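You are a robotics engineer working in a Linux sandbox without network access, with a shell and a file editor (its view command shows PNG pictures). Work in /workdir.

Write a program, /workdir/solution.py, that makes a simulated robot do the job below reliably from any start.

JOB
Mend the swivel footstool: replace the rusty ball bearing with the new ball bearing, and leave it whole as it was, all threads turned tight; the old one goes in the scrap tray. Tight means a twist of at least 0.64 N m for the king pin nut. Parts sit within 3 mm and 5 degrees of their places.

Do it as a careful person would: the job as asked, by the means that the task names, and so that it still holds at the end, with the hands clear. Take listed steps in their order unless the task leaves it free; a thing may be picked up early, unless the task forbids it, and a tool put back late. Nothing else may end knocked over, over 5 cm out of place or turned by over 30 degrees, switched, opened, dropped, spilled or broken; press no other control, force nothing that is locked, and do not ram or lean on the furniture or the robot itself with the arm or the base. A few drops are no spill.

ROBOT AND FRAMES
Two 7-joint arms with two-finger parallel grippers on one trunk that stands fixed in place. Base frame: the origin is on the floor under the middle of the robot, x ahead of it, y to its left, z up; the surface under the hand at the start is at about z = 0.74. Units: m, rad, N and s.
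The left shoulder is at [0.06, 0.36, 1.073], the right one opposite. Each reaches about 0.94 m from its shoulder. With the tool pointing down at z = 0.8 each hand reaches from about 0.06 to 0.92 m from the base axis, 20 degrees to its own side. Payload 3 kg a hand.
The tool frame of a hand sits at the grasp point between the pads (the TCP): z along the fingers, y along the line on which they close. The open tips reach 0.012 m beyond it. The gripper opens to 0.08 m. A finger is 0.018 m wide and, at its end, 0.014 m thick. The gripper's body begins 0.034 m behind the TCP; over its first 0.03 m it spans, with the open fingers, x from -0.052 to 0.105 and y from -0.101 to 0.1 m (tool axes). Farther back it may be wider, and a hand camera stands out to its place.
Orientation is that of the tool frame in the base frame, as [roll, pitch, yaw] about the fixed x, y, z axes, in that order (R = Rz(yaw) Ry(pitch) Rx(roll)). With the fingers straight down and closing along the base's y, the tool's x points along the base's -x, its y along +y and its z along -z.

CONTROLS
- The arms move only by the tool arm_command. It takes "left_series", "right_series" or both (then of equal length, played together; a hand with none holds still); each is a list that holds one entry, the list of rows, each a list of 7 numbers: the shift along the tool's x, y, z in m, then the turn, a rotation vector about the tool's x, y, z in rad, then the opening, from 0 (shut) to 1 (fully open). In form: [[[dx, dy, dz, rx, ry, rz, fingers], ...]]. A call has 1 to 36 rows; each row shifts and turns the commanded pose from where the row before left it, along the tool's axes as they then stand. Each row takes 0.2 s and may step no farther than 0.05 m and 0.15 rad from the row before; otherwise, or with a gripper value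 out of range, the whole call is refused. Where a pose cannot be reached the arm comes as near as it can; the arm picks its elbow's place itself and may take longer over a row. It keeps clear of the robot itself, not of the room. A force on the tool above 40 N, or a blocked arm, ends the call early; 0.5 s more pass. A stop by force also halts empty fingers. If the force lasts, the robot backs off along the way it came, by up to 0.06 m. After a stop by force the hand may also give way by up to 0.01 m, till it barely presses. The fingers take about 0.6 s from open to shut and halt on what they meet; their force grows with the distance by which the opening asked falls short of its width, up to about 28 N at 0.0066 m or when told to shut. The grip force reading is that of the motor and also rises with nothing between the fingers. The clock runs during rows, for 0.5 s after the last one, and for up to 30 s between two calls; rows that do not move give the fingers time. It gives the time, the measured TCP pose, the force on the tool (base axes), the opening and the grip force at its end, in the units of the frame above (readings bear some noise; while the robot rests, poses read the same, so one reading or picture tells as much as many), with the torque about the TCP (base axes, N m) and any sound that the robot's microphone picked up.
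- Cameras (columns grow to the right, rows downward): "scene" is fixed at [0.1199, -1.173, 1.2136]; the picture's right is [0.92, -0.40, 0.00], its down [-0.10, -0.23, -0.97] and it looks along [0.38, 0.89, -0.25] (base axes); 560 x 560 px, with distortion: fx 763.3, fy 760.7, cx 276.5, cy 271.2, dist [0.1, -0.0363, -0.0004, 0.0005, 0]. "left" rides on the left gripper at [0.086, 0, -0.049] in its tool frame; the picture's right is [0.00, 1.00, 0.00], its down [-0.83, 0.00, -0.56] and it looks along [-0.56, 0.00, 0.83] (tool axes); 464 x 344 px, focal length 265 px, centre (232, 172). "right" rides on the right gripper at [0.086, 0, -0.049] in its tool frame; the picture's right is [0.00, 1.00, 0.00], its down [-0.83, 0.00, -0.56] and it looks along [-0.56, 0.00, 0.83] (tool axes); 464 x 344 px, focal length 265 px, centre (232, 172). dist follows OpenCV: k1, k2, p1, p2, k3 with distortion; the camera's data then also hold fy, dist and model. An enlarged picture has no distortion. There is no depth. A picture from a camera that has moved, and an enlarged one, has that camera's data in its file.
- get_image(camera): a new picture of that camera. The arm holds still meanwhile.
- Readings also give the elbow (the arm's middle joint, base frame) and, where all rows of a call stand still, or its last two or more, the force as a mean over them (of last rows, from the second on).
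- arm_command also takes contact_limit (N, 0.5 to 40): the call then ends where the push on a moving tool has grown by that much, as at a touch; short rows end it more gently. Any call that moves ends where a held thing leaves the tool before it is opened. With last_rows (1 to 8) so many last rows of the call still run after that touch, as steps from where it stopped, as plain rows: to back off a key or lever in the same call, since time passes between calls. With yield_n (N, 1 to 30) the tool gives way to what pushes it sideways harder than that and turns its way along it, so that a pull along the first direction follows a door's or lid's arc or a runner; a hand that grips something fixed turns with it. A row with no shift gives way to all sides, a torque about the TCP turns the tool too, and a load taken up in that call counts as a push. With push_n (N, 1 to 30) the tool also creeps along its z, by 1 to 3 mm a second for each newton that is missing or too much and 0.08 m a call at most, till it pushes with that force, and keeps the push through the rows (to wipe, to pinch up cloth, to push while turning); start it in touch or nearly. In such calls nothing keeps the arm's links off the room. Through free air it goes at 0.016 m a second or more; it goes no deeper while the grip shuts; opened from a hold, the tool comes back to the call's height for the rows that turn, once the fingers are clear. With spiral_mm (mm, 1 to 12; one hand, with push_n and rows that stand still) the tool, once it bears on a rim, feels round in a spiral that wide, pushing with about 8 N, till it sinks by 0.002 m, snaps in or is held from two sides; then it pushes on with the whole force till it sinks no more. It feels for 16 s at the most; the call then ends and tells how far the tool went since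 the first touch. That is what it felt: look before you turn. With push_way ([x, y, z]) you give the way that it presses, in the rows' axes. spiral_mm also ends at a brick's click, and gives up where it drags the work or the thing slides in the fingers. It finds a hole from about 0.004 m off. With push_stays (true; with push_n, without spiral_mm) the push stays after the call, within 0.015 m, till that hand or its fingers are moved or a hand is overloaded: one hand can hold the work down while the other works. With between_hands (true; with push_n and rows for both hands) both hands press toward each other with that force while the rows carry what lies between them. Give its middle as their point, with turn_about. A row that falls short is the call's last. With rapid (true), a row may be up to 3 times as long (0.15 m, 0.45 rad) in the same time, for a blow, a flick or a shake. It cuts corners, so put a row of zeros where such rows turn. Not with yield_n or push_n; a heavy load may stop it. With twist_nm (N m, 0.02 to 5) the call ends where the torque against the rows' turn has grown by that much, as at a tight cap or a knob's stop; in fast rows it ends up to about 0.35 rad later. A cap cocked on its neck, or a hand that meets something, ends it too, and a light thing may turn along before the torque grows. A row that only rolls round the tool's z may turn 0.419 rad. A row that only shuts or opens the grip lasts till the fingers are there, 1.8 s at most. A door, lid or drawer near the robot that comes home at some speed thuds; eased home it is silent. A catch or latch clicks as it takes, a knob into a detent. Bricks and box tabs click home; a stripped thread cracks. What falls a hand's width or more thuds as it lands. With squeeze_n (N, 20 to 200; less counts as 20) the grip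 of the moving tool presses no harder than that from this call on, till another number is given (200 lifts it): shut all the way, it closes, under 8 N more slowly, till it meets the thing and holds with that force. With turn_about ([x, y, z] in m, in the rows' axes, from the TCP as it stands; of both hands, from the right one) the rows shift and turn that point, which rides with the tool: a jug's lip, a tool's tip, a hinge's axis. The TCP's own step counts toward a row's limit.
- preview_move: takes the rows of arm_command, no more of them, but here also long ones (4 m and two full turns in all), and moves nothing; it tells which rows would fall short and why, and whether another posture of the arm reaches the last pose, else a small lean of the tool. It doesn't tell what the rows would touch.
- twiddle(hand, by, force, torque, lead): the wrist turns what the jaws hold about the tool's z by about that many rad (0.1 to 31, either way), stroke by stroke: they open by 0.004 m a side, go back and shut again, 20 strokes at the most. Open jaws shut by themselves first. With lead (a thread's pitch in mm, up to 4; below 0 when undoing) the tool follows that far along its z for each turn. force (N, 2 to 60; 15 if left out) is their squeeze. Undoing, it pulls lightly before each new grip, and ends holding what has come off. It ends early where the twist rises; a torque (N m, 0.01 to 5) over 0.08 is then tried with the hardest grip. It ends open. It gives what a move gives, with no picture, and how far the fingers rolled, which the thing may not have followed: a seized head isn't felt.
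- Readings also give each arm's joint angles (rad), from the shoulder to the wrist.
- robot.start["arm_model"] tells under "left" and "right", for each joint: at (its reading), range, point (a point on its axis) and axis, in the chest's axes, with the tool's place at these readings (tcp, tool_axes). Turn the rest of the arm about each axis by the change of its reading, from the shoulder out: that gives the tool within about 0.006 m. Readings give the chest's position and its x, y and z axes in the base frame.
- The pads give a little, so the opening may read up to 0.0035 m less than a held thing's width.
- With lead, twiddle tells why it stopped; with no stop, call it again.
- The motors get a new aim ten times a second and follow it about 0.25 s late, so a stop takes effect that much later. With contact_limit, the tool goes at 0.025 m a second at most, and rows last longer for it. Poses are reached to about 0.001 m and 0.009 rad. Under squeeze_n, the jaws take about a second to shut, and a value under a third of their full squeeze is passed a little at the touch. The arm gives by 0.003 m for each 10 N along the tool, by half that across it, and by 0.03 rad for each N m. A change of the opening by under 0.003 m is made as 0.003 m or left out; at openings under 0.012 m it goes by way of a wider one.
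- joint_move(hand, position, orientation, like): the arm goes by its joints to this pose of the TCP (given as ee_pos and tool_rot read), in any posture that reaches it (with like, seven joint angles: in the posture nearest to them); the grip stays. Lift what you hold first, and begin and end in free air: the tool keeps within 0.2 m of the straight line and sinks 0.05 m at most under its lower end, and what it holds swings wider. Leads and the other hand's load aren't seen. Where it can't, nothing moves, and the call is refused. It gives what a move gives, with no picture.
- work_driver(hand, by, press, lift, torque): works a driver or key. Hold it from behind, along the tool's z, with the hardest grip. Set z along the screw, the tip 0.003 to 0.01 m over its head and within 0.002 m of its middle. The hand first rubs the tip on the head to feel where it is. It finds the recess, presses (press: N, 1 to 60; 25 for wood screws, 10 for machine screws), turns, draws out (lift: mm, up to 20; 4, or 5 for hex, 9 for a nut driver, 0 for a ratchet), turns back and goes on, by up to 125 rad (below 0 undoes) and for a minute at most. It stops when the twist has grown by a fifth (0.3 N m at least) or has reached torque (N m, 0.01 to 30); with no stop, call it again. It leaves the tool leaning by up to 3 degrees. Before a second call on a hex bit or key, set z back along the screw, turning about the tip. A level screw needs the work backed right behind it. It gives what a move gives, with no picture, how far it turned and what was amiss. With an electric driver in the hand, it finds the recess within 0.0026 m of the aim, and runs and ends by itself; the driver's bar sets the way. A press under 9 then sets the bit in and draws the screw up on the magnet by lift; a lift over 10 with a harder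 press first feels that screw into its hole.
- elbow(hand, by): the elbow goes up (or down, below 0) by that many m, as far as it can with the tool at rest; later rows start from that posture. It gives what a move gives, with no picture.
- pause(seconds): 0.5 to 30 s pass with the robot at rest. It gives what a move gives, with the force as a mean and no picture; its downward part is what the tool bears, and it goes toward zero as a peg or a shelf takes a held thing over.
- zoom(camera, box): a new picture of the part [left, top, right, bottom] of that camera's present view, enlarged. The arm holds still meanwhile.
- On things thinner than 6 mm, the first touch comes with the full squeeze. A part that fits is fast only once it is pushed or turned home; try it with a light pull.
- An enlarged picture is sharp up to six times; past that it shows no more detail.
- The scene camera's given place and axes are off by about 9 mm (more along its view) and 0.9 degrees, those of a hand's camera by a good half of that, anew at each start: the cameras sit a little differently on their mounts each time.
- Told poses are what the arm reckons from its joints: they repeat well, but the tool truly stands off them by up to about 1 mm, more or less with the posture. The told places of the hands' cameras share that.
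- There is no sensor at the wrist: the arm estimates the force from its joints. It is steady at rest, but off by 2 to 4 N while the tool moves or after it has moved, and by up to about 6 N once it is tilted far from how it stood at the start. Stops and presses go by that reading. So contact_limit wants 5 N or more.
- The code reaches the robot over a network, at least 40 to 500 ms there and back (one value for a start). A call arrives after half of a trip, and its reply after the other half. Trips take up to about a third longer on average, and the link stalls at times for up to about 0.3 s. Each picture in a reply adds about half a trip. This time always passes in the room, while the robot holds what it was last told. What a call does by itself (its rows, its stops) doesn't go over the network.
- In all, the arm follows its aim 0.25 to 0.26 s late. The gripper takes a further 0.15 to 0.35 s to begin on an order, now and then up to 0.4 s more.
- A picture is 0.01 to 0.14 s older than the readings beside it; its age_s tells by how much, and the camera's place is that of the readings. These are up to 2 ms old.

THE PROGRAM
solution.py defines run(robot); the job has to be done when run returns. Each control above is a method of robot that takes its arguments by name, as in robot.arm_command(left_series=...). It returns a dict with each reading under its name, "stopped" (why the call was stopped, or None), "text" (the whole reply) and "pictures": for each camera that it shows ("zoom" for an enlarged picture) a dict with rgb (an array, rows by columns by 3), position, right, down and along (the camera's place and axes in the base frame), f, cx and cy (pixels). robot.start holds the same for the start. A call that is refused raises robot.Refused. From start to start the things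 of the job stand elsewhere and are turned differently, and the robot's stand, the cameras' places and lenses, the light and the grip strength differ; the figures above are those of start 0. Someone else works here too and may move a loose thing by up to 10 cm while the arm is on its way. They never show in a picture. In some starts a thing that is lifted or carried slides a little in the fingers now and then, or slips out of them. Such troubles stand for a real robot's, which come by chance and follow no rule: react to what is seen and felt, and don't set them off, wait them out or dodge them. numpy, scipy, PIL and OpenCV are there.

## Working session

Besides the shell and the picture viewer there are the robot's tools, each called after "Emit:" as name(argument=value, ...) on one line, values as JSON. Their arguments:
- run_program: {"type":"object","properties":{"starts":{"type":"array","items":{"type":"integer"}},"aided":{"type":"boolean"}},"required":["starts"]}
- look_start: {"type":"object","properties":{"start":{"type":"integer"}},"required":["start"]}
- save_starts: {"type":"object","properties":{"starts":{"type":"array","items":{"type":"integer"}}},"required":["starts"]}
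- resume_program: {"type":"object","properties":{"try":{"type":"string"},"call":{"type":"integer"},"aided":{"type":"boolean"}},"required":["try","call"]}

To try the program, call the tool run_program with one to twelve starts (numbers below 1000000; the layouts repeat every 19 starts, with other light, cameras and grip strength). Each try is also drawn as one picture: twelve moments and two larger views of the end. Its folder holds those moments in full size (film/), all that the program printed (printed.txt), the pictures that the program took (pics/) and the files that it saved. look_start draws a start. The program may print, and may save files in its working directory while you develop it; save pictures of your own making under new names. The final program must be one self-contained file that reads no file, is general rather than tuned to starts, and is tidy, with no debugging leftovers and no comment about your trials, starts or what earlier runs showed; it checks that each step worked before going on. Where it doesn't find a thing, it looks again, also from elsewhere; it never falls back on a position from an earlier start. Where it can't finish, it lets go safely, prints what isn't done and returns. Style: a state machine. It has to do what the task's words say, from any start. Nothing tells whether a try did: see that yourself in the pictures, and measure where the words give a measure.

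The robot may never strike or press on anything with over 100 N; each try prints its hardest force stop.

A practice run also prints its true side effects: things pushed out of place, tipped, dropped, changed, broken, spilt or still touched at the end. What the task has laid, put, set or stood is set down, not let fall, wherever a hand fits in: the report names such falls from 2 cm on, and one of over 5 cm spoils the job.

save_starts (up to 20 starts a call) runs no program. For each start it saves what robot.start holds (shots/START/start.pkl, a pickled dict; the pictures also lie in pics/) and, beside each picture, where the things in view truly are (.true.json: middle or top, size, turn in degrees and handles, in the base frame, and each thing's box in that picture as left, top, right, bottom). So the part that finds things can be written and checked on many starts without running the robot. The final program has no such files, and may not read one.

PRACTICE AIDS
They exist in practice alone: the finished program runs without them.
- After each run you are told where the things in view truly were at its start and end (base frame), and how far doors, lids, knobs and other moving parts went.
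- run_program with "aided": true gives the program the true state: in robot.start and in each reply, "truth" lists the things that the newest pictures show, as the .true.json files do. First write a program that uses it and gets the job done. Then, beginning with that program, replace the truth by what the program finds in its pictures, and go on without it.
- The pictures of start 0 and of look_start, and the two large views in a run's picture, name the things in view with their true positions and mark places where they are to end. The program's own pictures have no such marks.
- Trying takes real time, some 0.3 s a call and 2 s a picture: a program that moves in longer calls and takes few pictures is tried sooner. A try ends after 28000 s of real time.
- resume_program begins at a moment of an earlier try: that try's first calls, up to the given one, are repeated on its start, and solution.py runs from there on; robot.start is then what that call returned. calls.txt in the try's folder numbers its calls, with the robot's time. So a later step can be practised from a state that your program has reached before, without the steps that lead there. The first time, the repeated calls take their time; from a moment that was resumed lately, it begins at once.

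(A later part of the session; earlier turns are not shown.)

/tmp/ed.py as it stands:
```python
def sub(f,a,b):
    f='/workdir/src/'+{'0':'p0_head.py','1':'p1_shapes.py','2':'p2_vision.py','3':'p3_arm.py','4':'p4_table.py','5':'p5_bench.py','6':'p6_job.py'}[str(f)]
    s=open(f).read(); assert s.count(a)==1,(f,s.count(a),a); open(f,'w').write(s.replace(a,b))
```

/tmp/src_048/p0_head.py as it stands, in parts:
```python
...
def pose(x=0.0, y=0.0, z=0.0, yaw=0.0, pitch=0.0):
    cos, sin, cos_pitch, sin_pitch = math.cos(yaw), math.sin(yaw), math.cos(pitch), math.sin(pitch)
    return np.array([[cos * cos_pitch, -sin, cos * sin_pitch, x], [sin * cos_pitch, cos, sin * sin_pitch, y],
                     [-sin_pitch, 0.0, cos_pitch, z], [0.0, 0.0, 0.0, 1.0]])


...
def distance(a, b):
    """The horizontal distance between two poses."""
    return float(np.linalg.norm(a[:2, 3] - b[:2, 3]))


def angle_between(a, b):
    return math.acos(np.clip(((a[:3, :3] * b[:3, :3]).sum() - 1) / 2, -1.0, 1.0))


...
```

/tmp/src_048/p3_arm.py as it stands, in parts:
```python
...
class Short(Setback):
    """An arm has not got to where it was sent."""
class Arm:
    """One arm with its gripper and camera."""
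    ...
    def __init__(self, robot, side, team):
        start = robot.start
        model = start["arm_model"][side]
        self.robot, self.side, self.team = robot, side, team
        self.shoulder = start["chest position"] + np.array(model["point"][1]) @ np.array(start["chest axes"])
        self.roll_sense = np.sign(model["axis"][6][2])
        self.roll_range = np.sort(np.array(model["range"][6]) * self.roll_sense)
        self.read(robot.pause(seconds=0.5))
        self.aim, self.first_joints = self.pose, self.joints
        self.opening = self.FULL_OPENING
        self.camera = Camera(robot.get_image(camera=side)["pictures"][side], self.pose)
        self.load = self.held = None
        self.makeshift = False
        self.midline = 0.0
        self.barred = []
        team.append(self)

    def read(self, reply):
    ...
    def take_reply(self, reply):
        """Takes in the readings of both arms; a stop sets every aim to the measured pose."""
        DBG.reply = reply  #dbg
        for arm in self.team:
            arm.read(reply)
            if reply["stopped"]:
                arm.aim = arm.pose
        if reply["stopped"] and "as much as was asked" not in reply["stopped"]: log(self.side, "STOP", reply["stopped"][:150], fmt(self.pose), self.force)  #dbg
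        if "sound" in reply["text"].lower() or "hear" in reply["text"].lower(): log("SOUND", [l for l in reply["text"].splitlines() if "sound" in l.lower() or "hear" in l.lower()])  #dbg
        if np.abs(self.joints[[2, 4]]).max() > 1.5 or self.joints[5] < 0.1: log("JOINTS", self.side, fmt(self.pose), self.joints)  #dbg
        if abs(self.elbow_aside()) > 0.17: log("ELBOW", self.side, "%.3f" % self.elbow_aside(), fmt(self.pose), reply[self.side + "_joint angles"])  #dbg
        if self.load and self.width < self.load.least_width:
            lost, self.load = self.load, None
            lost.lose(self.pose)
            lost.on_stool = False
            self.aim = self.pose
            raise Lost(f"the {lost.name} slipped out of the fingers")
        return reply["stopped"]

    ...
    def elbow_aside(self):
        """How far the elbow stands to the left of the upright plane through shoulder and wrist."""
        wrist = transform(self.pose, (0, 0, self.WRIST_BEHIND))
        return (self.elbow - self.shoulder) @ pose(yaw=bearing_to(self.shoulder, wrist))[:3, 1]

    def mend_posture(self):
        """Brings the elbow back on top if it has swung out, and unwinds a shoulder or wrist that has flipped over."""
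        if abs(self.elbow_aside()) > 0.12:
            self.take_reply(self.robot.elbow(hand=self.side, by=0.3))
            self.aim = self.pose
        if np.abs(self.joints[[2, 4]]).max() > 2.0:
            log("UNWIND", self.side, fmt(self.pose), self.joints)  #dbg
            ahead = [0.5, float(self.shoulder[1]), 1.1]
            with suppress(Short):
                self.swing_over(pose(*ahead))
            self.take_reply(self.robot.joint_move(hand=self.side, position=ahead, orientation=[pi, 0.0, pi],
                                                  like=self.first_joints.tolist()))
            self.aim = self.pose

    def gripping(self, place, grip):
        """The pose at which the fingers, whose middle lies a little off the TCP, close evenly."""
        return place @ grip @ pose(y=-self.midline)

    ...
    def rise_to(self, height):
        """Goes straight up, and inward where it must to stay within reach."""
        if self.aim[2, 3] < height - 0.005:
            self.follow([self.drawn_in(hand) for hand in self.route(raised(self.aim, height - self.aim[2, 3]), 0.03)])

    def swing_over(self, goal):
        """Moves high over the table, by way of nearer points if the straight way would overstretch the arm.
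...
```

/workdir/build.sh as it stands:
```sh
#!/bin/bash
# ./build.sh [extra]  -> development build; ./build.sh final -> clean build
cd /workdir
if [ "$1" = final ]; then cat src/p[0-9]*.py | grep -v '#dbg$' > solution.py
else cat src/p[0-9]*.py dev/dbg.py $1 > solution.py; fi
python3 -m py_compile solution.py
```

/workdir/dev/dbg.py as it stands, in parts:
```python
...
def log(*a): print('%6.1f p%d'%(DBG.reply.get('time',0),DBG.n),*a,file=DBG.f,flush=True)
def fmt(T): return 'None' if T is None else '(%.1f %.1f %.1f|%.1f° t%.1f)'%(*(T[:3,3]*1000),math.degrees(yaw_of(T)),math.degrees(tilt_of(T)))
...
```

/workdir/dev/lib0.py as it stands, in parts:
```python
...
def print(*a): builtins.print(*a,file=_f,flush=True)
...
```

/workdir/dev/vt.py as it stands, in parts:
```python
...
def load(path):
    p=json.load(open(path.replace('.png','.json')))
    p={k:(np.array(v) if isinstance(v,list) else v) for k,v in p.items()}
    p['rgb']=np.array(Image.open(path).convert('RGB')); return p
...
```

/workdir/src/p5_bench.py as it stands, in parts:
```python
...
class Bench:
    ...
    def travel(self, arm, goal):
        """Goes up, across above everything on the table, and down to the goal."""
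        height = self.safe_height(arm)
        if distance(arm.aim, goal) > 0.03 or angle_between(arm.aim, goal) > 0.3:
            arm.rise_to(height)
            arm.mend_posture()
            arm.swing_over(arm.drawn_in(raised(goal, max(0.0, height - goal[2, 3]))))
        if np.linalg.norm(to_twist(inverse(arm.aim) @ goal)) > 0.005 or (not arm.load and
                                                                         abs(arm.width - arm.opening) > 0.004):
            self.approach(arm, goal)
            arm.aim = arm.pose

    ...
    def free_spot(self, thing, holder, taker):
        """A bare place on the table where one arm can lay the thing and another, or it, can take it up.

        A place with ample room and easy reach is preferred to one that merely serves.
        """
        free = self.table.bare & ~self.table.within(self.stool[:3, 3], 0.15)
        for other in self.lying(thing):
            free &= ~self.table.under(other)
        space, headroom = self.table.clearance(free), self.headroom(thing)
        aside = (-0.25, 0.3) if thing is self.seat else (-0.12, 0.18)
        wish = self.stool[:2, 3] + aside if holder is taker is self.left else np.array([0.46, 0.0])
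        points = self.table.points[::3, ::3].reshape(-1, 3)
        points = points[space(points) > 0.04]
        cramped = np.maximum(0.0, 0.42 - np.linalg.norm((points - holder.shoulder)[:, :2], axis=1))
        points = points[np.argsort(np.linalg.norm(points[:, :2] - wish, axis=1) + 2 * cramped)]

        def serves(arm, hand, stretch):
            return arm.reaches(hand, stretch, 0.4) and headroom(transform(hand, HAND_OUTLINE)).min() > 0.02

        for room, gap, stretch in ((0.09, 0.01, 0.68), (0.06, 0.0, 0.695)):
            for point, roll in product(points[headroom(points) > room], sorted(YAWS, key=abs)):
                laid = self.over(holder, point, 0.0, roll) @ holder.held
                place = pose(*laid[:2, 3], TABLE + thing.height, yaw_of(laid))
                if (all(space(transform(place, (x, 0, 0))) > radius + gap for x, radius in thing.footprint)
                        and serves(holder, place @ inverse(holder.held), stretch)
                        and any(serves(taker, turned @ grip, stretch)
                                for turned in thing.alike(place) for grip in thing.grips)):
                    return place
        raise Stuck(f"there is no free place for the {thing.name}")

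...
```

```bash
cd /workdir && grep -a " Q left\|STATE\|SETBACK\|UNWIND" runs/049_start89/log.txt | awk '$1>95' | awk '{k=$0; sub(/^.*aside /,"",k); if($3!="Q" || $1-t>4 ){print; t=$1}}' | cut -c1-150 | head -150
```

```text
  95.6 p30 Q left (584.3 254.5 900.8|-40.5° t0.1) [ 0.07  0.22  0.13  2.28 -0.05  0.65 -0.47] aside 0.01
  99.8 p30 Q left (584.3 253.6 960.1|-40.5° t0.1) [ 0.06  0.11  0.14  2.24 -0.02  0.79 -0.49] aside 0.00
 105.0 p30 Q left (414.8 589.9 817.4|32.8° t0.3) [-0.36  0.2  -0.19  2.65  0.11  0.3  -0.08] aside -0.01
 109.5 p31 Q left (415.4 590.7 778.0|32.8° t0.4) [-0.42  0.33 -0.12  2.61  0.19  0.21 -0.14] aside -0.02
 113.7 p31 Q left (415.1 590.2 888.2|32.8° t0.4) [-0.34 -0.02 -0.24  2.65 -0.01  0.52  0.  ] aside 0.00
 113.7 p32 STATE study_nut call 82 real 146 rss 115
 117.8 p32 Q left (584.3 253.9 935.1|-11.4° t0.2) [ 0.06  0.15  0.14  2.26 -0.04  0.73  0.03] aside 0.01
 122.1 p33 Q left (584.6 254.4 933.5|-11.3° t0.4) [ 0.06  0.16  0.14  2.25 -0.03  0.74  0.02] aside 0.01
 127.0 p34 Q left (584.5 254.4 915.7|-101.4° t0.3) [-0.1   0.2   0.3   2.27 -0.08  0.69 -1.51] aside 0.02
 132.3 p36 Q left (532.2 237.0 915.4|-161.6° t0.2) [-0.21  0.08  0.46  2.43 -0.06  0.64 -2.52] aside 0.01
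 139.2 p38 Q left (636.3 271.6 915.3|18.6° t0.6) [-0.05  0.31  0.2   2.09 -0.08  0.75  0.53] aside 0.02
 146.3 p40 Q left (545.0 262.8 1035.7|-11.6° t0.5) [ 0.09 -0.11  0.1   2.3   0.02  0.96 -0.02] aside -0.00
 147.3 p41 STATE loosen_nut call 106 real 183 rss 116
 152.6 p42 Q left (439.7 480.6 1058.9|0.1° t0.2) [-0.19 -0.45 -0.11  2.56 -0.06  1.03 -0.26] aside 0.02
 167.4 p43 SETBACK the spanner slipped out of the fingers 
 167.4 p43 STATE recover call 118 real 202 rss 116
 188.1 p45 Q left (584.1 254.0 985.5|-11.2° t0.2) [ 0.05  0.07  0.15  2.23 -0.01  0.85  0.01] aside 0.00
 189.0 p46 STATE tidy call 132 real 225 rss 116
 189.0 p46 STATE loosen_nut call 132 real 225 rss 116
 193.8 p47 Q left (440.8 479.5 1060.3|0.2° t0.0) [-0.18 -0.45 -0.12  2.55 -0.06  1.03 -0.25] aside 0.02
 233.8 p50 Q left (458.8 5.8 936.6|43.1° t0.2) [ 0.14  0.17  0.59  2.27 -0.14  0.73  1.58] aside 0.03
 238.6 p51 Q left (458.4 5.8 766.4|43.6° t0.1) [ 0.31  0.58  0.36  2.22 -0.5   0.41  1.84] aside 0.07
 243.2 p51 Q left (458.5 5.6 753.3|43.5° t0.1) [ 0.37  0.6   0.3   2.21 -0.47  0.38  1.82] aside 0.06
 245.8 p51 STATE loosen_nut call 166 real 287 rss 116
 251.2 p52 Q left (542.3 304.8 941.9|95.1° t2.4) [-0.08  0.01  0.2   2.42 -0.07  0.71  1.83] aside 0.00
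 255.9 p53 Q left (565.1 359.3 908.1|94.9° t2.4) [-0.13  0.13  0.14  2.38 -0.1   0.64  1.75] aside 0.01
 267.0 p54 Q left (571.1 345.7 892.0|94.7° t2.4) [-0.11  0.18  0.14  2.36 -0.12  0.61  1.78] aside 0.01
 271.6 p54 Q left (574.0 337.9 891.6|94.6° t2.4) [-0.1   0.19  0.14  2.34 -0.12  0.61  1.79] aside 0.01
 287.9 p55 Q left (573.7 337.8 891.5|94.9° t2.5) [-0.1   0.19  0.14  2.34 -0.12  0.61  1.8 ] aside 0.01
 292.9 p55 Q left (552.8 332.4 891.9|111.1° t2.3) [ 0.09  0.14 -0.03  2.41 -0.06  0.59  2.05] aside 0.00
 297.2 p55 Q left (541.3 327.1 891.0|118.2° t2.1) [ 0.87  0.17 -0.78  2.44  0.16  0.6   2.03] aside -0.04
 302.6 p56 Q left (519.0 350.7 920.8|118.3° t2.2) [ 1.68  0.07 -1.65  2.51  0.05  0.65  2.06] aside -0.02
 307.2 p56 STATE loosen_nut call 203 real 457 rss 116
 307.2 p56 STATE loosen_nut call 203 real 457 rss 116
 314.5 p57 Q left (543.3 306.6 937.1|94.8° t3.0) [ 1.56  0.2  -1.43  2.42  0.22  0.72  1.62] aside -0.06
 319.3 p58 Q left (633.4 350.8 938.5|55.5° t3.2) [ 0.93  0.38 -0.93  2.13  0.37  0.78  0.74] aside -0.09
 330.5 p59 Q left (628.8 336.4 890.8|56.0° t3.1) [ 0.9   0.47 -0.85  2.15  0.48  0.69  0.7 ] aside -0.10
 335.1 p59 Q left (626.5 329.9 890.9|56.1° t3.3) [ 0.91  0.46 -0.85  2.16  0.47  0.69  0.72] aside -0.10
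 350.6 p60 Q left (626.7 329.6 892.0|56.0° t3.3) [ 0.91  0.46 -0.85  2.16  0.47  0.69  0.72] aside -0.10
 355.6 p60 Q left (604.5 339.2 892.0|72.9° t3.2) [ 0.99  0.44 -0.94  2.23  0.48  0.68  0.99] aside -0.10
 360.6 p60 Q left (578.6 341.7 891.1|90.5° t3.2) [ 1.11  0.41 -1.04  2.31  0.49  0.67  1.29] aside -0.11
 365.6 p60 Q left (563.8 339.8 891.0|100.6° t3.1) [ 1.2   0.41 -1.12  2.35  0.52  0.68  1.45] aside -0.11
 371.8 p61 Q left (550.0 367.3 919.7|100.3° t3.2) [ 1.33  0.31 -1.32  2.4   0.39  0.7   1.47] aside -0.09
 376.4 p61 STATE unscrew_nut call 248 real 646 rss 116
 382.7 p61 Q left (550.8 367.9 937.6|100.4° t3.1) [ 1.44  0.28 -1.43  2.4   0.33  0.74  1.51] aside -0.09
 390.3 p61 Q left (611.2 484.2 937.5|-167.0° t2.7) [ 0.36  0.29 -0.6   2.1   0.21  0.85 -3.28] aside -0.05
 396.0 p62 Q left (610.5 485.4 754.9|-167.5° t4.0) [ 0.15  0.67 -0.35  2.05  0.42  0.56 -3.43] aside -0.07
 400.4 p62 Q left (609.5 486.4 874.3|-167.5° t4.1) [ 0.24  0.41 -0.47  2.11  0.26  0.76 -3.33] aside -0.05
 407.2 p63 Q left (581.5 259.7 936.6|-10.8° t0.2) [ 0.89  0.18 -0.7   2.27  0.18  0.74 -0.12] aside -0.04
 412.6 p64 Q left (583.8 257.3 889.0|-5.9° t0.2) [ 0.84  0.3  -0.64  2.27  0.29  0.65 -0.12] aside -0.06
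 450.4 p64 Q left (582.6 258.1 891.0|92.8° t0.4) [ 0.81  0.29 -0.61  2.27  0.28  0.65  1.61] aside -0.05
 456.7 p64 Q left (584.2 257.6 935.2|-10.8° t0.1) [ 0.62  0.16 -0.43  2.26  0.1   0.74 -0.07] aside -0.02
 457.7 p65 STATE unscrew_nut call 272 real 771 rss 116
 463.8 p66 Q left (584.2 258.0 891.6|-27.4° t0.3) [ 0.61  0.26 -0.41  2.28  0.18  0.63 -0.41] aside -0.03
 529.3 p66 Q left (582.5 258.1 895.3|122.6° t0.1) [ 0.99  0.32 -0.79  2.27  0.37  0.67  2.07] aside -0.07
 536.3 p66 Q left (584.6 257.8 937.7|-11.2° t0.1) [ 0.9   0.19 -0.71  2.26  0.18  0.75 -0.13] aside -0.04
 537.3 p67 STATE unscrew_nut call 282 real 913 rss 116
 542.4 p68 Q left (583.9 257.6 892.2|2.6° t0.3) [ 0.87  0.3  -0.67  2.27  0.32  0.66  0.01] aside -0.06
 607.4 p68 Q left (583.0 257.5 895.3|122.6° t0.4) [ 0.99  0.32 -0.79  2.27  0.37  0.67  2.07] aside -0.07
 614.9 p68 Q left (583.1 257.5 941.6|-11.0° t0.1) [ 0.93  0.18 -0.74  2.26  0.18  0.75 -0.13] aside -0.04
 615.9 p69 STATE unscrew_nut call 291 real 1048 rss 116
 620.9 p70 Q left (583.6 256.9 894.7|2.1° t0.4) [ 0.9   0.3  -0.7   2.27  0.31  0.67  0.01] aside -0.06
 629.4 p70 Q left (582.1 257.6 899.6|122.0° t0.1) [ 1.22  0.42 -1.02  2.26  0.54  0.74  1.95] aside -0.11
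 635.4 p70 Q left (414.9 379.5 936.4|93.5° t0.2) [ 2.28  0.52 -2.24  2.81  0.59  0.76  1.15] aside -0.13
 642.0 p70 Q left (415.0 379.7 794.2|93.0° t0.2) [ 2.27 -0.24 -2.51  2.79 -0.73  0.21  2.09] aside 0.07
 646.3 p71 Q left (415.6 379.9 763.5|93.1° t1.7) [ 2.6  -0.33 -2.85  2.76 -0.7   0.11  2.07] aside 0.06
 648.7 p72 STATE strip_pin call 306 real 1103 rss 116
 650.9 p72 UNWIND left (418.5 382.2 949.7|93.1° t1.6) [ 2.36  0.49 -2.36  2.79  0.52  0.8   1.18]
 658.8 p72 Q left (499.8 359.9 1100.5|0.1° t0.2) [ 0.01 -0.35 -0.01  2.37 -0.    1.13  0.  ] aside 0.00
 663.0 p73 Q left (583.9 258.1 895.4|7.5° t0.2) [ 0.09  0.23  0.1   2.28 -0.04  0.63  0.35] aside 0.01
 668.2 p73 Q left (582.6 258.7 881.1|7.0° t0.3) [ 0.09  0.26  0.1   2.29 -0.05  0.6   0.35] aside 0.01
 672.8 p73 Q left (583.2 258.6 923.1|7.0° t0.3) [ 0.09  0.17  0.1   2.27 -0.04  0.7   0.34] aside 0.01
 678.5 p73 Q left (804.9 424.4 792.8|4.8° t0.4) [-0.09  0.99  0.01  1.27 -0.02  0.88  0.01] aside 0.00
 683.7 p74 Q left (806.1 425.0 753.7|5.2° t0.4) [-0.1   1.08  0.01  1.2  -0.01  0.87  0.01] aside 0.00
 686.5 p75 STATE strip_pin call 328 real 1146 rss 116
 691.4 p75 Q left (584.1 258.3 930.7|-8.6° t0.2) [ 0.06  0.16  0.13  2.26 -0.03  0.72  0.07] aside 0.01
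 696.0 p76 Q left (582.9 258.0 873.7|-9.1° t0.1) [ 0.07  0.27  0.12  2.29 -0.06  0.59  0.07] aside 0.01
 701.6 p76 Q left (582.9 258.5 924.3|-9.1° t0.1) [ 0.06  0.17  0.13  2.27 -0.04  0.7   0.06] aside 0.01
 706.8 p76 Q left (415.4 110.0 793.8|-35.2° t0.0) [ 0.33  0.3   0.23  2.59 -0.27  0.27  0.2 ] aside 0.03
 711.9 p77 Q left (415.5 110.3 755.8|-35.2° t0.7) [ 0.39  0.43  0.15  2.55 -0.34  0.2   0.25] aside 0.03
 714.3 p78 STATE strip_pin call 346 real 1181 rss 116
 719.0 p78 Q left (584.7 256.7 921.2|-8.8° t0.3) [ 0.04  0.18  0.16  2.27 -0.05  0.7   0.08] aside 0.01
 724.5 p79 Q left (583.3 258.1 861.7|-8.7° t0.2) [ 0.04  0.3   0.14  2.28 -0.07  0.56  0.09] aside 0.01
 730.2 p79 Q left (583.4 257.9 923.0|-8.7° t0.2) [ 0.04  0.17  0.16  2.27 -0.04  0.69  0.07] aside 0.01
 730.2 p79 STATE scrap_bearing call 355 real 1196 rss 116
```

```bash
cd /workdir && python3 - <<'E'
exec(open('dev/ed.py').read())
s=open('src/p3_arm.py').read() if False else None
import glob
f=glob.glob('src/p3_*')[0]; s=open(f).read()
a=s.index('    def mend_posture(self):'); b=s.index('    def gripping(')
s=s[:a]+'''    def is_twisted(self):
        """Tells whether the elbow has swung out, or the wrist has flipped over, on the way to a joint's limit."""
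        return abs(self.elbow_aside()) > 0.1 or abs(self.joints[2]) > 0.85 or abs(self.joints[4]) > 2.0

    def unwind(self):
        """Takes the hand into free air and brings the arm back into the posture that it began with."""
        log("UNWIND", self.side, fmt(self.pose), self.joints)  #dbg
        ahead = [0.58, float(self.shoulder[1]), 1.1]
        with suppress(Short):
            self.swing_over(pose(*ahead))
        log("UNWINDING", self.side, fmt(self.pose), self.joints)  #dbg
        self.fell_short = False
        self.take_reply(self.robot.joint_move(hand=self.side, position=ahead, orientation=[pi, 0.0, pi],
                                              like=self.first_joints.tolist()))
        self.aim = self.pose

'''+s[b:]
open(f,'w').write(s)
sub(3,'''        self.makeshift = False
        self.midline''','''        self.makeshift = self.fell_short = False
        self.midline''')
sub(3,'''                self.aim = self.pose
                raise Short(''','''                self.aim, self.fell_short = self.pose, True
                raise Short(''')
sub(5,'''        if distance(arm.aim, goal) > 0.03 or angle_between(arm.aim, goal) > 0.3:
            arm.rise_to(height)
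            arm.mend_posture()
''','''        if distance(arm.aim, goal) > 0.03 or angle_between(arm.aim, goal) > 0.3 or arm.fell_short:
            arm.rise_to(height)
            if arm.is_twisted() or arm.fell_short:
                arm.unwind()
''')
sub(5,"+ 2 * cramped)]","+ 4 * cramped)]")
E
grep -n "elbow" src/*.py | grep -v dbg; grep -n "^CROSS\|^SEAT\|^PIN\|^RING\|^BEARING\|^NUT" -A3 src/p1_*.py | head -50
```

```text
src/p3_arm.py:48:        self.elbow = np.array(reply[f"{side}_elbow"])
src/p3_arm.py:99:    def elbow_aside(self):
src/p3_arm.py:100:        """How far the elbow stands to the left of the upright plane through shoulder and wrist."""
src/p3_arm.py:102:        return (self.elbow - self.shoulder) @ pose(yaw=bearing_to(self.shoulder, wrist))[:3, 1]
src/p3_arm.py:105:        """Tells whether the elbow has swung out, or the wrist has flipped over, on the way to a joint's limit."""
src/p3_arm.py:106:        return abs(self.elbow_aside()) > 0.1 or abs(self.joints[2]) > 0.85 or abs(self.joints[4]) > 2.0
50:SEAT = outline(slot(29) + slot(-29) + [arc(115, 110, z=-2)], slack=2.0)
51:NUT_FLAT = line((8.63, -5), (8.63, 5), 8)
52:NUT = outline(repeated([NUT_FLAT, lower_edge(NUT_FLAT, 8.15)], 6) + [arc(5.33, 24)], slack=0.2)
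53:PIN = outline([arc(4, 28), lower_edge(arc(5, 28), 2.2), lower_edge(arc(5, 28), 8)], slack=0.2)
54-FEET = outline(repeated([line((70, -13), (140, -13), 10), line((140, -13), (140, 13), 4),
55-                         line((140, 13), (70, 13), 10)], 4), slack=1.5)
56-JAW_TURN = radians(16)
--
74:BEARING = disc(25, 6.5, 7.5)
75:RING = disc(28, 6.5, 9)
76:CROSS_EDGES = [line((12, -12), (90, -12), 16), line((90, -12), (90, 12), 5), line((90, 12), (12, 12), 16)]
77:CROSS = outline(repeated(CROSS_EDGES + [lower_edge(edge, 8) for edge in CROSS_EDGES] + [arc(4.5, 12, (75, 0))], 4)
78-                + [arc(6.6, 16)], slack=0.4)
79-
80-MIRROR = np.diag([1.0, -1.0, 1.0, 1.0])
--
87:SEAT_BODY = outline([arc(radius, radius // 2) for radius in range(20, 110, 15)]).points
88-
89-
90-def carried(shape, matrix):
```

```bash
cd /workdir && python3 - <<'E'
import pickle,glob,numpy as np
for d in sorted(glob.glob('runs/04[26]_*')):
    try: m=pickle.load(open(d+'/meta.pkl','rb'))
    except Exception as e: continue
    t={x['name']:x for x in m[-1]['truth'] if 'centre' in x}
    if 'round wooden seat' in t and 'footstool base' in t and t['round wooden seat']['centre'][2]>0.87:
        b=np.array(t['footstool base']['centre']); 
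        f=lambda n:(np.round(1000*(np.array(t[n]['centre'])-b)[:2],1) if n in t else None)
        print(d,'seat',f('round wooden seat'),'cross',f('seat cross'),'ring',f('bearing ring'),t['round wooden seat']['yaw']-t['footstool base']['yaw'],t['round wooden seat']['centre'][2])
E
```

```text
runs/042_start59 seat [1. 0.] cross [1. 0.] ring [1. 0.] 0.0 0.886
runs/042_start60 seat [1. 0.] cross [ 0. -1.] ring [0. 0.] 0.0 0.886
runs/042_start62 seat [ 1. -1.] cross [ 1. -1.] ring [ 1. -1.] 1.0 0.886
runs/042_start63 seat [0. 0.] cross [0. 0.] ring [0. 0.] 3.0 0.886
runs/042_start65 seat [0. 1.] cross [0. 0.] ring [ 0. -1.] 0.0 0.886
runs/042_start66 seat [1. 1.] cross [1. 0.] ring [1. 0.] 0.0 0.886
runs/042_start67 seat [1. 0.] cross [1. 0.] ring [0. 0.] -1.0 0.886
runs/042_start68 seat [0. 1.] cross [0. 1.] ring [0. 0.] 0.0 0.886
runs/042_start69 seat [1. 0.] cross [1. 0.] ring [0. 0.] -1.0 0.886
runs/042_start70 seat [0. 1.] cross [0. 1.] ring [0. 0.] 0.0 0.886
runs/046_start61 seat [1. 0.] cross [1. 0.] ring [1. 0.] -1.0 0.886
runs/046_start62 seat [ 1. -1.] cross [ 1. -1.] ring [1. 0.] 0.0 0.886
runs/046_start64 seat [ 0. -1.] cross [ 0. -1.] ring [0. 0.] 0.0 0.886
runs/046_start67 seat [0. 1.] cross [0. 0.] ring [0. 0.] 0.0 0.886
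runs/046_start71 seat [1. 0.] cross [1. 0.] ring [1. 0.] 0.0 0.886
runs/046_start72 seat [0. 0.] cross [-1.  0.] ring [1. 0.] 1.0 0.886
runs/046_start73 seat [0. 1.] cross [0. 0.] ring [1. 0.] -1.0 0.886
runs/046_start74 seat [0. 1.] cross [-1.  1.] ring [0. 0.] 0.0 0.886
runs/046_start75 seat [ 1. -1.] cross [ 1. -1.] ring [0. 0.] -1.0 0.886
runs/046_start76 seat [0. 0.] cross [0. 1.] ring [0. 0.] -1.0 0.886
runs/046_start77 seat [0. 0.] cross [0. 0.] ring [0. 0.] -1.0 0.886
runs/046_start78 seat [-1.  0.] cross [-1. -1.] ring [ 0. -1.] 0.0 0.886
```

```bash
cd /workdir && cat > /tmp/x.py <<'E'
_tr=Arm.take_reply
def _tr2(self,reply):
    try: return _tr(self,reply)
    finally: print('%6.1f'%reply['time'],self.side,fmt(self.pose),self.joints,'aside %.2f'%self.elbow_aside(),file=_qf,flush=True)
Arm.take_reply=_tr2
_qf=open('q.txt','w')
E
cp /tmp/x.py dev/x_q.py; ./build.sh /tmp/x.py && echo built
```

```text
built
```

Emit:
run_program(starts=[89,108,127,95,114,102,103,101,96,98,93,92], aided=true)

```text
start 89: the program ran to its end; ended at 1397 s after 685 calls; force stops 0; side effects: none; picture: runs/050_start89/film.png
truly, at the start (base frame, m): footstool base middle [0.584, 0.255, 0.812], turned -39.0 degrees; new ball bearing middle [0.701, -0.005, 0.745], turned -67.0 degrees; bearing ring middle [0.584, 0.255, 0.862], turned -39.0 degrees; seat cross middle [0.584, 0.255, 0.871], turned -39.0 degrees; round wooden seat middle [0.584, 0.255, 0.886], turned -39.0 degrees; swivel scrap top [0.661, -0.247, 0.744], turned -98.0 degrees; spanner middle [0.487, -0.126, 0.745], turned -80.0 degrees
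truly, at the end (base frame, m): footstool base middle [0.581, 0.26, 0.812], turned -37.0 degrees; bearing ring middle [0.582, 0.26, 0.862], turned -64.0 degrees; seat cross middle [0.582, 0.26, 0.871], turned -37.0 degrees; round wooden seat middle [0.583, 0.26, 0.886], turned -37.0 degrees; rusty ball bearing middle [0.66, -0.246, 0.749], turned -120.0 degrees; swivel scrap top [0.661, -0.247, 0.744], turned -98.0 degrees; scrap tray middle [0.661, -0.247, 0.752], turned -98.0 degrees
Trying again, since the spanner slipped out of the fingers.
Trying again, since it found no way there; nothing moved.
Trying again, since the spanner slipped out of the fingers.
Trying again, since the spanner slipped out of the fingers.
Trying again, since the spanner slipped out of the fingers.
The footstool is mended.

start 108: the program ran to its end; ended at 1486 s after 761 calls; force stops 1, the hardest at 40 N; side effects: none; picture: runs/050_start108/film.png
truly, at the start (base frame, m): footstool base middle [0.584, 0.255, 0.812], turned -39.0 degrees; new ball bearing middle [0.701, -0.005, 0.745], turned -67.0 degrees; seat cross middle [0.584, 0.255, 0.871], turned -39.0 degrees; round wooden seat middle [0.584, 0.255, 0.886], turned -39.0 degrees; swivel scrap top [0.661, -0.247, 0.744], turned -98.0 degrees; spanner middle [0.487, -0.126, 0.745], turned -80.0 degrees
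truly, at the end (base frame, m): footstool base middle [0.555, 0.295, 0.812], turned -33.0 degrees; bearing ring middle [0.556, 0.295, 0.862], turned -45.0 degrees; seat cross middle [0.556, 0.295, 0.871], turned -122.0 degrees; round wooden seat middle [0.556, 0.295, 0.886], turned -33.0 degrees; king pin nut middle [0.555, 0.295, 0.88], turned -127.0 degrees; rusty ball bearing middle [0.659, -0.246, 0.749], turned -114.0 degrees; swivel scrap top [0.661, -0.247, 0.744], turned -98.0 degrees; scrap tray middle [0.661, -0.247, 0.752], turned -98.0 degrees
Trying again, since the spanner slipped out of the fingers.
Trying again, since the fingers missed the spanner.
Trying again, since the cross is not where it was.
Trying again, since the rusty bearing slipped out of the fingers.
Trying again, since the new bearing slipped out of the fingers.
Trying again, since the spanner slipped out of the fingers.
The footstool is mended.

start 127: the program ran to its end; ended at 1432 s after 725 calls; force stops 0; side effects: none; picture: runs/050_start127/film.png
truly, at the start (base frame, m): footstool base middle [0.584, 0.256, 0.812], turned -39.0 degrees; new ball bearing middle [0.701, -0.005, 0.745], turned -67.0 degrees; seat cross middle [0.584, 0.256, 0.871], turned -39.0 degrees; round wooden seat middle [0.584, 0.256, 0.886], turned -39.0 degrees; swivel scrap top [0.661, -0.246, 0.744], turned -98.0 degrees; spanner middle [0.487, -0.126, 0.745], turned -80.0 degrees
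truly, at the end (base frame, m): footstool base middle [0.581, 0.256, 0.812], turned -37.0 degrees; bearing ring middle [0.582, 0.256, 0.862], turned -40.0 degrees; seat cross middle [0.582, 0.256, 0.871], turned -38.0 degrees; round wooden seat middle [0.582, 0.256, 0.886], turned -38.0 degrees; king pin nut middle [0.581, 0.256, 0.88], turned 106.0 degrees; rusty ball bearing middle [0.662, -0.246, 0.749], turned -111.0 degrees; swivel scrap top [0.661, -0.246, 0.744], turned -98.0 degrees; scrap tray middle [0.661, -0.246, 0.752], turned -98.0 degrees
Trying again, since it found no way there; nothing moved.
Trying again, since it found no way there; nothing moved.
Trying again, since it found no way there; nothing moved.
Trying again, since it found no way there; nothing moved.
Trying again, since it found no way there; nothing moved.
Trying again, since it found no way there; nothing moved.
Trying again, since it found no way there; nothing moved.
Trying again, since it found no way there; nothing moved.
Trying again, since it found no way there; nothing moved.
Trying again, since it found no way there; nothing moved.
Trying again, since it found no way there; nothing moved.
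Trying again, since it found no way there; nothing moved.
Trying again, since it found no way there; nothing moved.
Trying again, since it found no way there; nothing moved.
Trying again, since it found no way there; nothing moved.
Trying again, since it found no way there; nothing moved.
Trying again, since it found no way there; nothing moved.
Trying again, since it found no way there; nothing moved.
Trying again, since it found no way there; nothing moved.
Trying again, since it found no way there; nothing moved.
Trying again, since it found no way there; nothing moved.
Trying again, since it found no way there; nothing moved.
Trying again, since the spanner sits badly in the fingers.
The footstool is mended.

start 95: the program ran to its end; ended at 1323 s after 627 calls; force stops 0; side effects: none; picture: runs/050_start95/film.png
truly, at the start (base frame, m): footstool base middle [0.582, 0.16, 0.812], turned -78.0 degrees; new ball bearing middle [0.629, -0.108, 0.745], turned -116.0 degrees; bearing ring middle [0.582, 0.16, 0.862], turned -78.0 degrees; seat cross middle [0.582, 0.16, 0.871], turned -78.0 degrees; round wooden seat middle [0.582, 0.16, 0.886], turned -78.0 degrees; swivel scrap top [0.64, -0.254, 0.744], turned -83.0 degrees; spanner middle [0.495, -0.21, 0.745], turned -111.0 degrees; scrap tray middle [0.64, -0.254, 0.752], turned -83.0 degrees; leaflet middle [0.823, -0.259, 0.873], turned -89.0 degrees
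truly, at the end (base frame, m): footstool base middle [0.578, 0.166, 0.812], turned -75.0 degrees; bearing ring middle [0.578, 0.165, 0.862], turned -89.0 degrees; seat cross middle [0.577, 0.166, 0.871], turned -73.0 degrees; round wooden seat middle [0.577, 0.167, 0.886], turned -74.0 degrees; king pin nut middle [0.578, 0.166, 0.88], turned -18.0 degrees; rusty ball bearing middle [0.642, -0.255, 0.749], turned -132.0 degrees; swivel scrap top [0.64, -0.254, 0.744], turned -83.0 degrees; spanner middle [0.497, -0.21, 0.745], turned -111.0 degrees; scrap tray middle [0.64, -0.254, 0.752], turned -83.0 degrees
Trying again, since the rusty bearing is not where it was.
The footstool is mended.

start 114: the program ran to its end; ended at 1389 s after 615 calls; force stops 0; side effects: none; picture: runs/050_start114/film.png
truly, at the start (base frame, m): footstool base middle [0.582, 0.16, 0.812], turned -78.0 degrees; new ball bearing middle [0.629, -0.108, 0.745], turned -116.0 degrees; seat cross middle [0.582, 0.16, 0.871], turned -78.0 degrees; round wooden seat middle [0.582, 0.16, 0.886], turned -78.0 degrees; swivel scrap top [0.64, -0.254, 0.744], turned -83.0 degrees; leaflet middle [0.823, -0.259, 0.873], turned -89.0 degrees; scrap tray middle [0.64, -0.254, 0.752], turned -83.0 degrees; spanner middle [0.495, -0.21, 0.745], turned -111.0 degrees
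truly, at the end (base frame, m): footstool base middle [0.582, 0.16, 0.812], turned -78.0 degrees; bearing ring middle [0.582, 0.16, 0.862], turned -96.0 degrees; seat cross middle [0.582, 0.159, 0.871], turned -78.0 degrees; round wooden seat middle [0.582, 0.159, 0.886], turned -78.0 degrees; king pin nut middle [0.582, 0.16, 0.88], turned 37.0 degrees; rusty ball bearing middle [0.641, -0.254, 0.749], turned -139.0 degrees; swivel scrap top [0.64, -0.254, 0.744], turned -83.0 degrees; spanner middle [0.494, -0.21, 0.745], turned -110.0 degrees; scrap tray middle [0.64, -0.254, 0.752], turned -83.0 degrees
The footstool is mended.

start 102: the program ran to its end; ended at 1340 s after 637 calls; force stops 0; side effects: none; picture: runs/050_start102/film.png
truly, at the start (base frame, m): footstool base middle [0.585, 0.172, 0.812], turned -20.0 degrees; new ball bearing middle [0.69, -0.076, 0.745], turned -119.0 degrees; seat cross middle [0.585, 0.172, 0.871], turned -20.0 degrees; round wooden seat middle [0.585, 0.172, 0.886], turned -20.0 degrees; swivel scrap top [0.692, -0.275, 0.744], turned -99.0 degrees; spanner middle [0.578, -0.211, 0.745], turned -86.0 degrees; scrap tray middle [0.692, -0.275, 0.752], turned -99.0 degrees; leaflet middle [0.911, -0.228, 0.873], turned -93.0 degrees
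truly, at the end (base frame, m): footstool base middle [0.584, 0.172, 0.812], turned -20.0 degrees; bearing ring middle [0.584, 0.173, 0.862], turned -37.0 degrees; seat cross middle [0.583, 0.173, 0.871], turned -21.0 degrees; round wooden seat middle [0.583, 0.172, 0.886], turned -20.0 degrees; king pin nut middle [0.584, 0.172, 0.88], turned 99.0 degrees; rusty ball bearing middle [0.693, -0.275, 0.749], turned -99.0 degrees; swivel scrap top [0.692, -0.275, 0.744], turned -99.0 degrees; spanner middle [0.582, -0.21, 0.745], turned -88.0 degrees
Trying again, since the spanner slipped out of the fingers.
Trying again, since the spanner slipped out of the fingers.
The footstool is mended.

start 103: the program ran to its end; ended at 1491 s after 735 calls; force stops 0; side effects: none; picture: runs/050_start103/film.png
truly, at the start (base frame, m): footstool base middle [0.589, 0.23, 0.812], turned -43.0 degrees; new ball bearing middle [0.599, -0.097, 0.745], turned -106.0 degrees; seat cross middle [0.589, 0.23, 0.871], turned -43.0 degrees; round wooden seat middle [0.589, 0.23, 0.886], turned -43.0 degrees; king pin nut middle [0.589, 0.23, 0.88], turned -43.0 degrees; swivel scrap top [0.645, -0.206, 0.744], turned -90.0 degrees; spanner middle [0.507, -0.103, 0.745], turned -81.0 degrees; scrap tray middle [0.645, -0.206, 0.752], turned -90.0 degrees; leaflet middle [0.834, -0.204, 0.873], turned -85.0 degrees
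truly, at the end (base frame, m): footstool base middle [0.586, 0.232, 0.812], turned -42.0 degrees; bearing ring middle [0.587, 0.232, 0.862], turned -42.0 degrees; seat cross middle [0.587, 0.232, 0.871], turned -41.0 degrees; round wooden seat middle [0.587, 0.232, 0.886], turned -42.0 degrees; king pin nut middle [0.586, 0.232, 0.88], turned 106.0 degrees; rusty ball bearing middle [0.645, -0.206, 0.749], turned -110.0 degrees; swivel scrap top [0.645, -0.206, 0.744], turned -90.0 degrees
Trying again, since the spanner slipped out of the fingers.
Trying again, since the rusty bearing is not where it was.
The footstool is mended.

start 101: the program ran to its end; ended at 1110 s after 532 calls; force stops 0; side effects: none; picture: runs/050_start101/film.png
truly, at the start (base frame, m): footstool base middle [0.579, 0.332, 0.812], turned -44.0 degrees; new ball bearing middle [0.632, 0.056, 0.745], turned -81.0 degrees; seat cross middle [0.579, 0.332, 0.871], turned -44.0 degrees; round wooden seat middle [0.579, 0.332, 0.886], turned -44.0 degrees; swivel scrap top [0.64, -0.137, 0.744], turned -97.0 degrees; spanner middle [0.51, -0.007, 0.745], turned -79.0 degrees; leaflet middle [0.837, -0.138, 0.873], turned -95.0 degrees; scrap tray middle [0.64, -0.137, 0.752], turned -97.0 degrees
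truly, at the end (base frame, m): footstool base middle [0.577, 0.332, 0.812], turned -44.0 degrees; bearing ring middle [0.578, 0.332, 0.862], turned -49.0 degrees; seat cross middle [0.577, 0.332, 0.871], turned -45.0 degrees; round wooden seat middle [0.577, 0.332, 0.886], turned -45.0 degrees; king pin nut middle [0.577, 0.332, 0.88], turned 117.0 degrees; rusty ball bearing middle [0.641, -0.137, 0.749], turned -50.0 degrees; swivel scrap top [0.64, -0.137, 0.744], turned -97.0 degrees
Trying again, since it found no way there; nothing moved.
The footstool is mended.

start 96: the program ran to its end; ended at 1306 s after 552 calls; force stops 0; side effects: none; picture: runs/050_start96/film.png
truly, at the start (base frame, m): footstool base middle [0.572, 0.247, 0.812], turned 5.0 degrees; new ball bearing middle [0.743, 0.01, 0.745], turned -92.0 degrees; seat cross middle [0.572, 0.247, 0.871], turned 5.0 degrees; round wooden seat middle [0.572, 0.247, 0.886], turned 5.0 degrees; swivel scrap top [0.715, -0.127, 0.744], turned -86.0 degrees; spanner middle [0.587, -0.032, 0.745], turned -85.0 degrees; scrap tray middle [0.715, -0.127, 0.752], turned -86.0 degrees
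truly, at the end (base frame, m): footstool base middle [0.572, 0.247, 0.812], turned 5.0 degrees; bearing ring middle [0.572, 0.247, 0.862], turned -24.0 degrees; seat cross middle [0.572, 0.247, 0.871], turned 5.0 degrees; round wooden seat middle [0.572, 0.247, 0.886], turned 5.0 degrees; king pin nut middle [0.572, 0.247, 0.88], turned 168.0 degrees; rusty ball bearing middle [0.716, -0.127, 0.749], turned -65.0 degrees; swivel scrap top [0.715, -0.127, 0.744], turned -86.0 degrees
The footstool is mended.

start 98: the program ran to its end; ended at 1208 s after 665 calls; force stops 0; side effects: none; picture: runs/050_start98/film.png
truly, at the start (base frame, m): footstool base middle [0.606, 0.281, 0.812], turned -8.0 degrees; new ball bearing middle [0.717, 0.013, 0.745], turned -103.0 degrees; seat cross middle [0.606, 0.281, 0.871], turned -8.0 degrees; round wooden seat middle [0.606, 0.281, 0.886], turned -8.0 degrees; king pin nut middle [0.606, 0.281, 0.88], turned -8.0 degrees; swivel scrap top [0.711, -0.14, 0.744], turned -92.0 degrees; spanner middle [0.587, -0.025, 0.745], turned -109.0 degrees
truly, at the end (base frame, m): footstool base middle [0.593, 0.28, 0.812], turned -6.0 degrees; bearing ring middle [0.594, 0.281, 0.862], turned -9.0 degrees; seat cross middle [0.593, 0.281, 0.871], turned -6.0 degrees; round wooden seat middle [0.593, 0.281, 0.886], turned -6.0 degrees; rusty ball bearing middle [0.71, -0.139, 0.749], turned -77.0 degrees; swivel scrap top [0.711, -0.14, 0.744], turned -92.0 degrees
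Trying again, since the jaw did not go onto the nut.
Trying again, since the nut is not where it was.
The footstool is mended.

start 93: the program ran to its end; ended at 1112 s after 541 calls; force stops 0; side effects: none; picture: runs/050_start93/film.png
truly, at the start (base frame, m): footstool base middle [0.719, 0.366, 0.812], turned -68.0 degrees; new ball bearing middle [0.792, 0.119, 0.745], turned -115.0 degrees; seat cross middle [0.719, 0.366, 0.871], turned -68.0 degrees; round wooden seat middle [0.719, 0.366, 0.886], turned -68.0 degrees; king pin nut middle [0.719, 0.366, 0.88], turned -68.0 degrees; swivel scrap top [0.726, -0.06, 0.744], turned -87.0 degrees; spanner middle [0.602, 0.021, 0.745], turned -102.0 degrees; scrap tray middle [0.726, -0.06, 0.752], turned -87.0 degrees
truly, at the end (base frame, m): footstool base middle [0.718, 0.367, 0.812], turned -68.0 degrees; bearing ring middle [0.718, 0.367, 0.862], turned -67.0 degrees; seat cross middle [0.719, 0.366, 0.871], turned -67.0 degrees; round wooden seat middle [0.719, 0.366, 0.886], turned -67.0 degrees; king pin nut middle [0.718, 0.367, 0.88], turned 2.0 degrees; rusty ball bearing middle [0.727, -0.059, 0.749], turned -155.0 degrees; swivel scrap top [0.726, -0.06, 0.744], turned -87.0 degrees
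Trying again, since the fingers missed the rusty bearing.
Trying again, since the rusty bearing is not where it was.
The footstool is mended.

start 92: the program ran to its end; ended at 1190 s after 539 calls; force stops 0; side effects: none; picture: runs/050_start92/film.png
truly, at the start (base frame, m): footstool base middle [0.634, 0.318, 0.812], turned -50.0 degrees; new ball bearing middle [0.701, 0.044, 0.745], turned -82.0 degrees; seat cross middle [0.634, 0.318, 0.871], turned -50.0 degrees; round wooden seat middle [0.634, 0.318, 0.886], turned -50.0 degrees; swivel scrap top [0.707, -0.099, 0.744], turned -91.0 degrees; spanner middle [0.551, -0.016, 0.745], turned -60.0 degrees; scrap tray middle [0.707, -0.099, 0.752], turned -91.0 degrees
truly, at the end (base frame, m): footstool base middle [0.632, 0.32, 0.812], turned -48.0 degrees; bearing ring middle [0.633, 0.32, 0.862], turned -61.0 degrees; seat cross middle [0.633, 0.32, 0.871], turned -48.0 degrees; round wooden seat middle [0.633, 0.32, 0.886], turned -49.0 degrees; king pin nut middle [0.632, 0.32, 0.88], turned -65.0 degrees; rusty ball bearing middle [0.707, -0.098, 0.749], turned -120.0 degrees; swivel scrap top [0.707, -0.099, 0.744], turned -91.0 degrees
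The footstool is mended.
```

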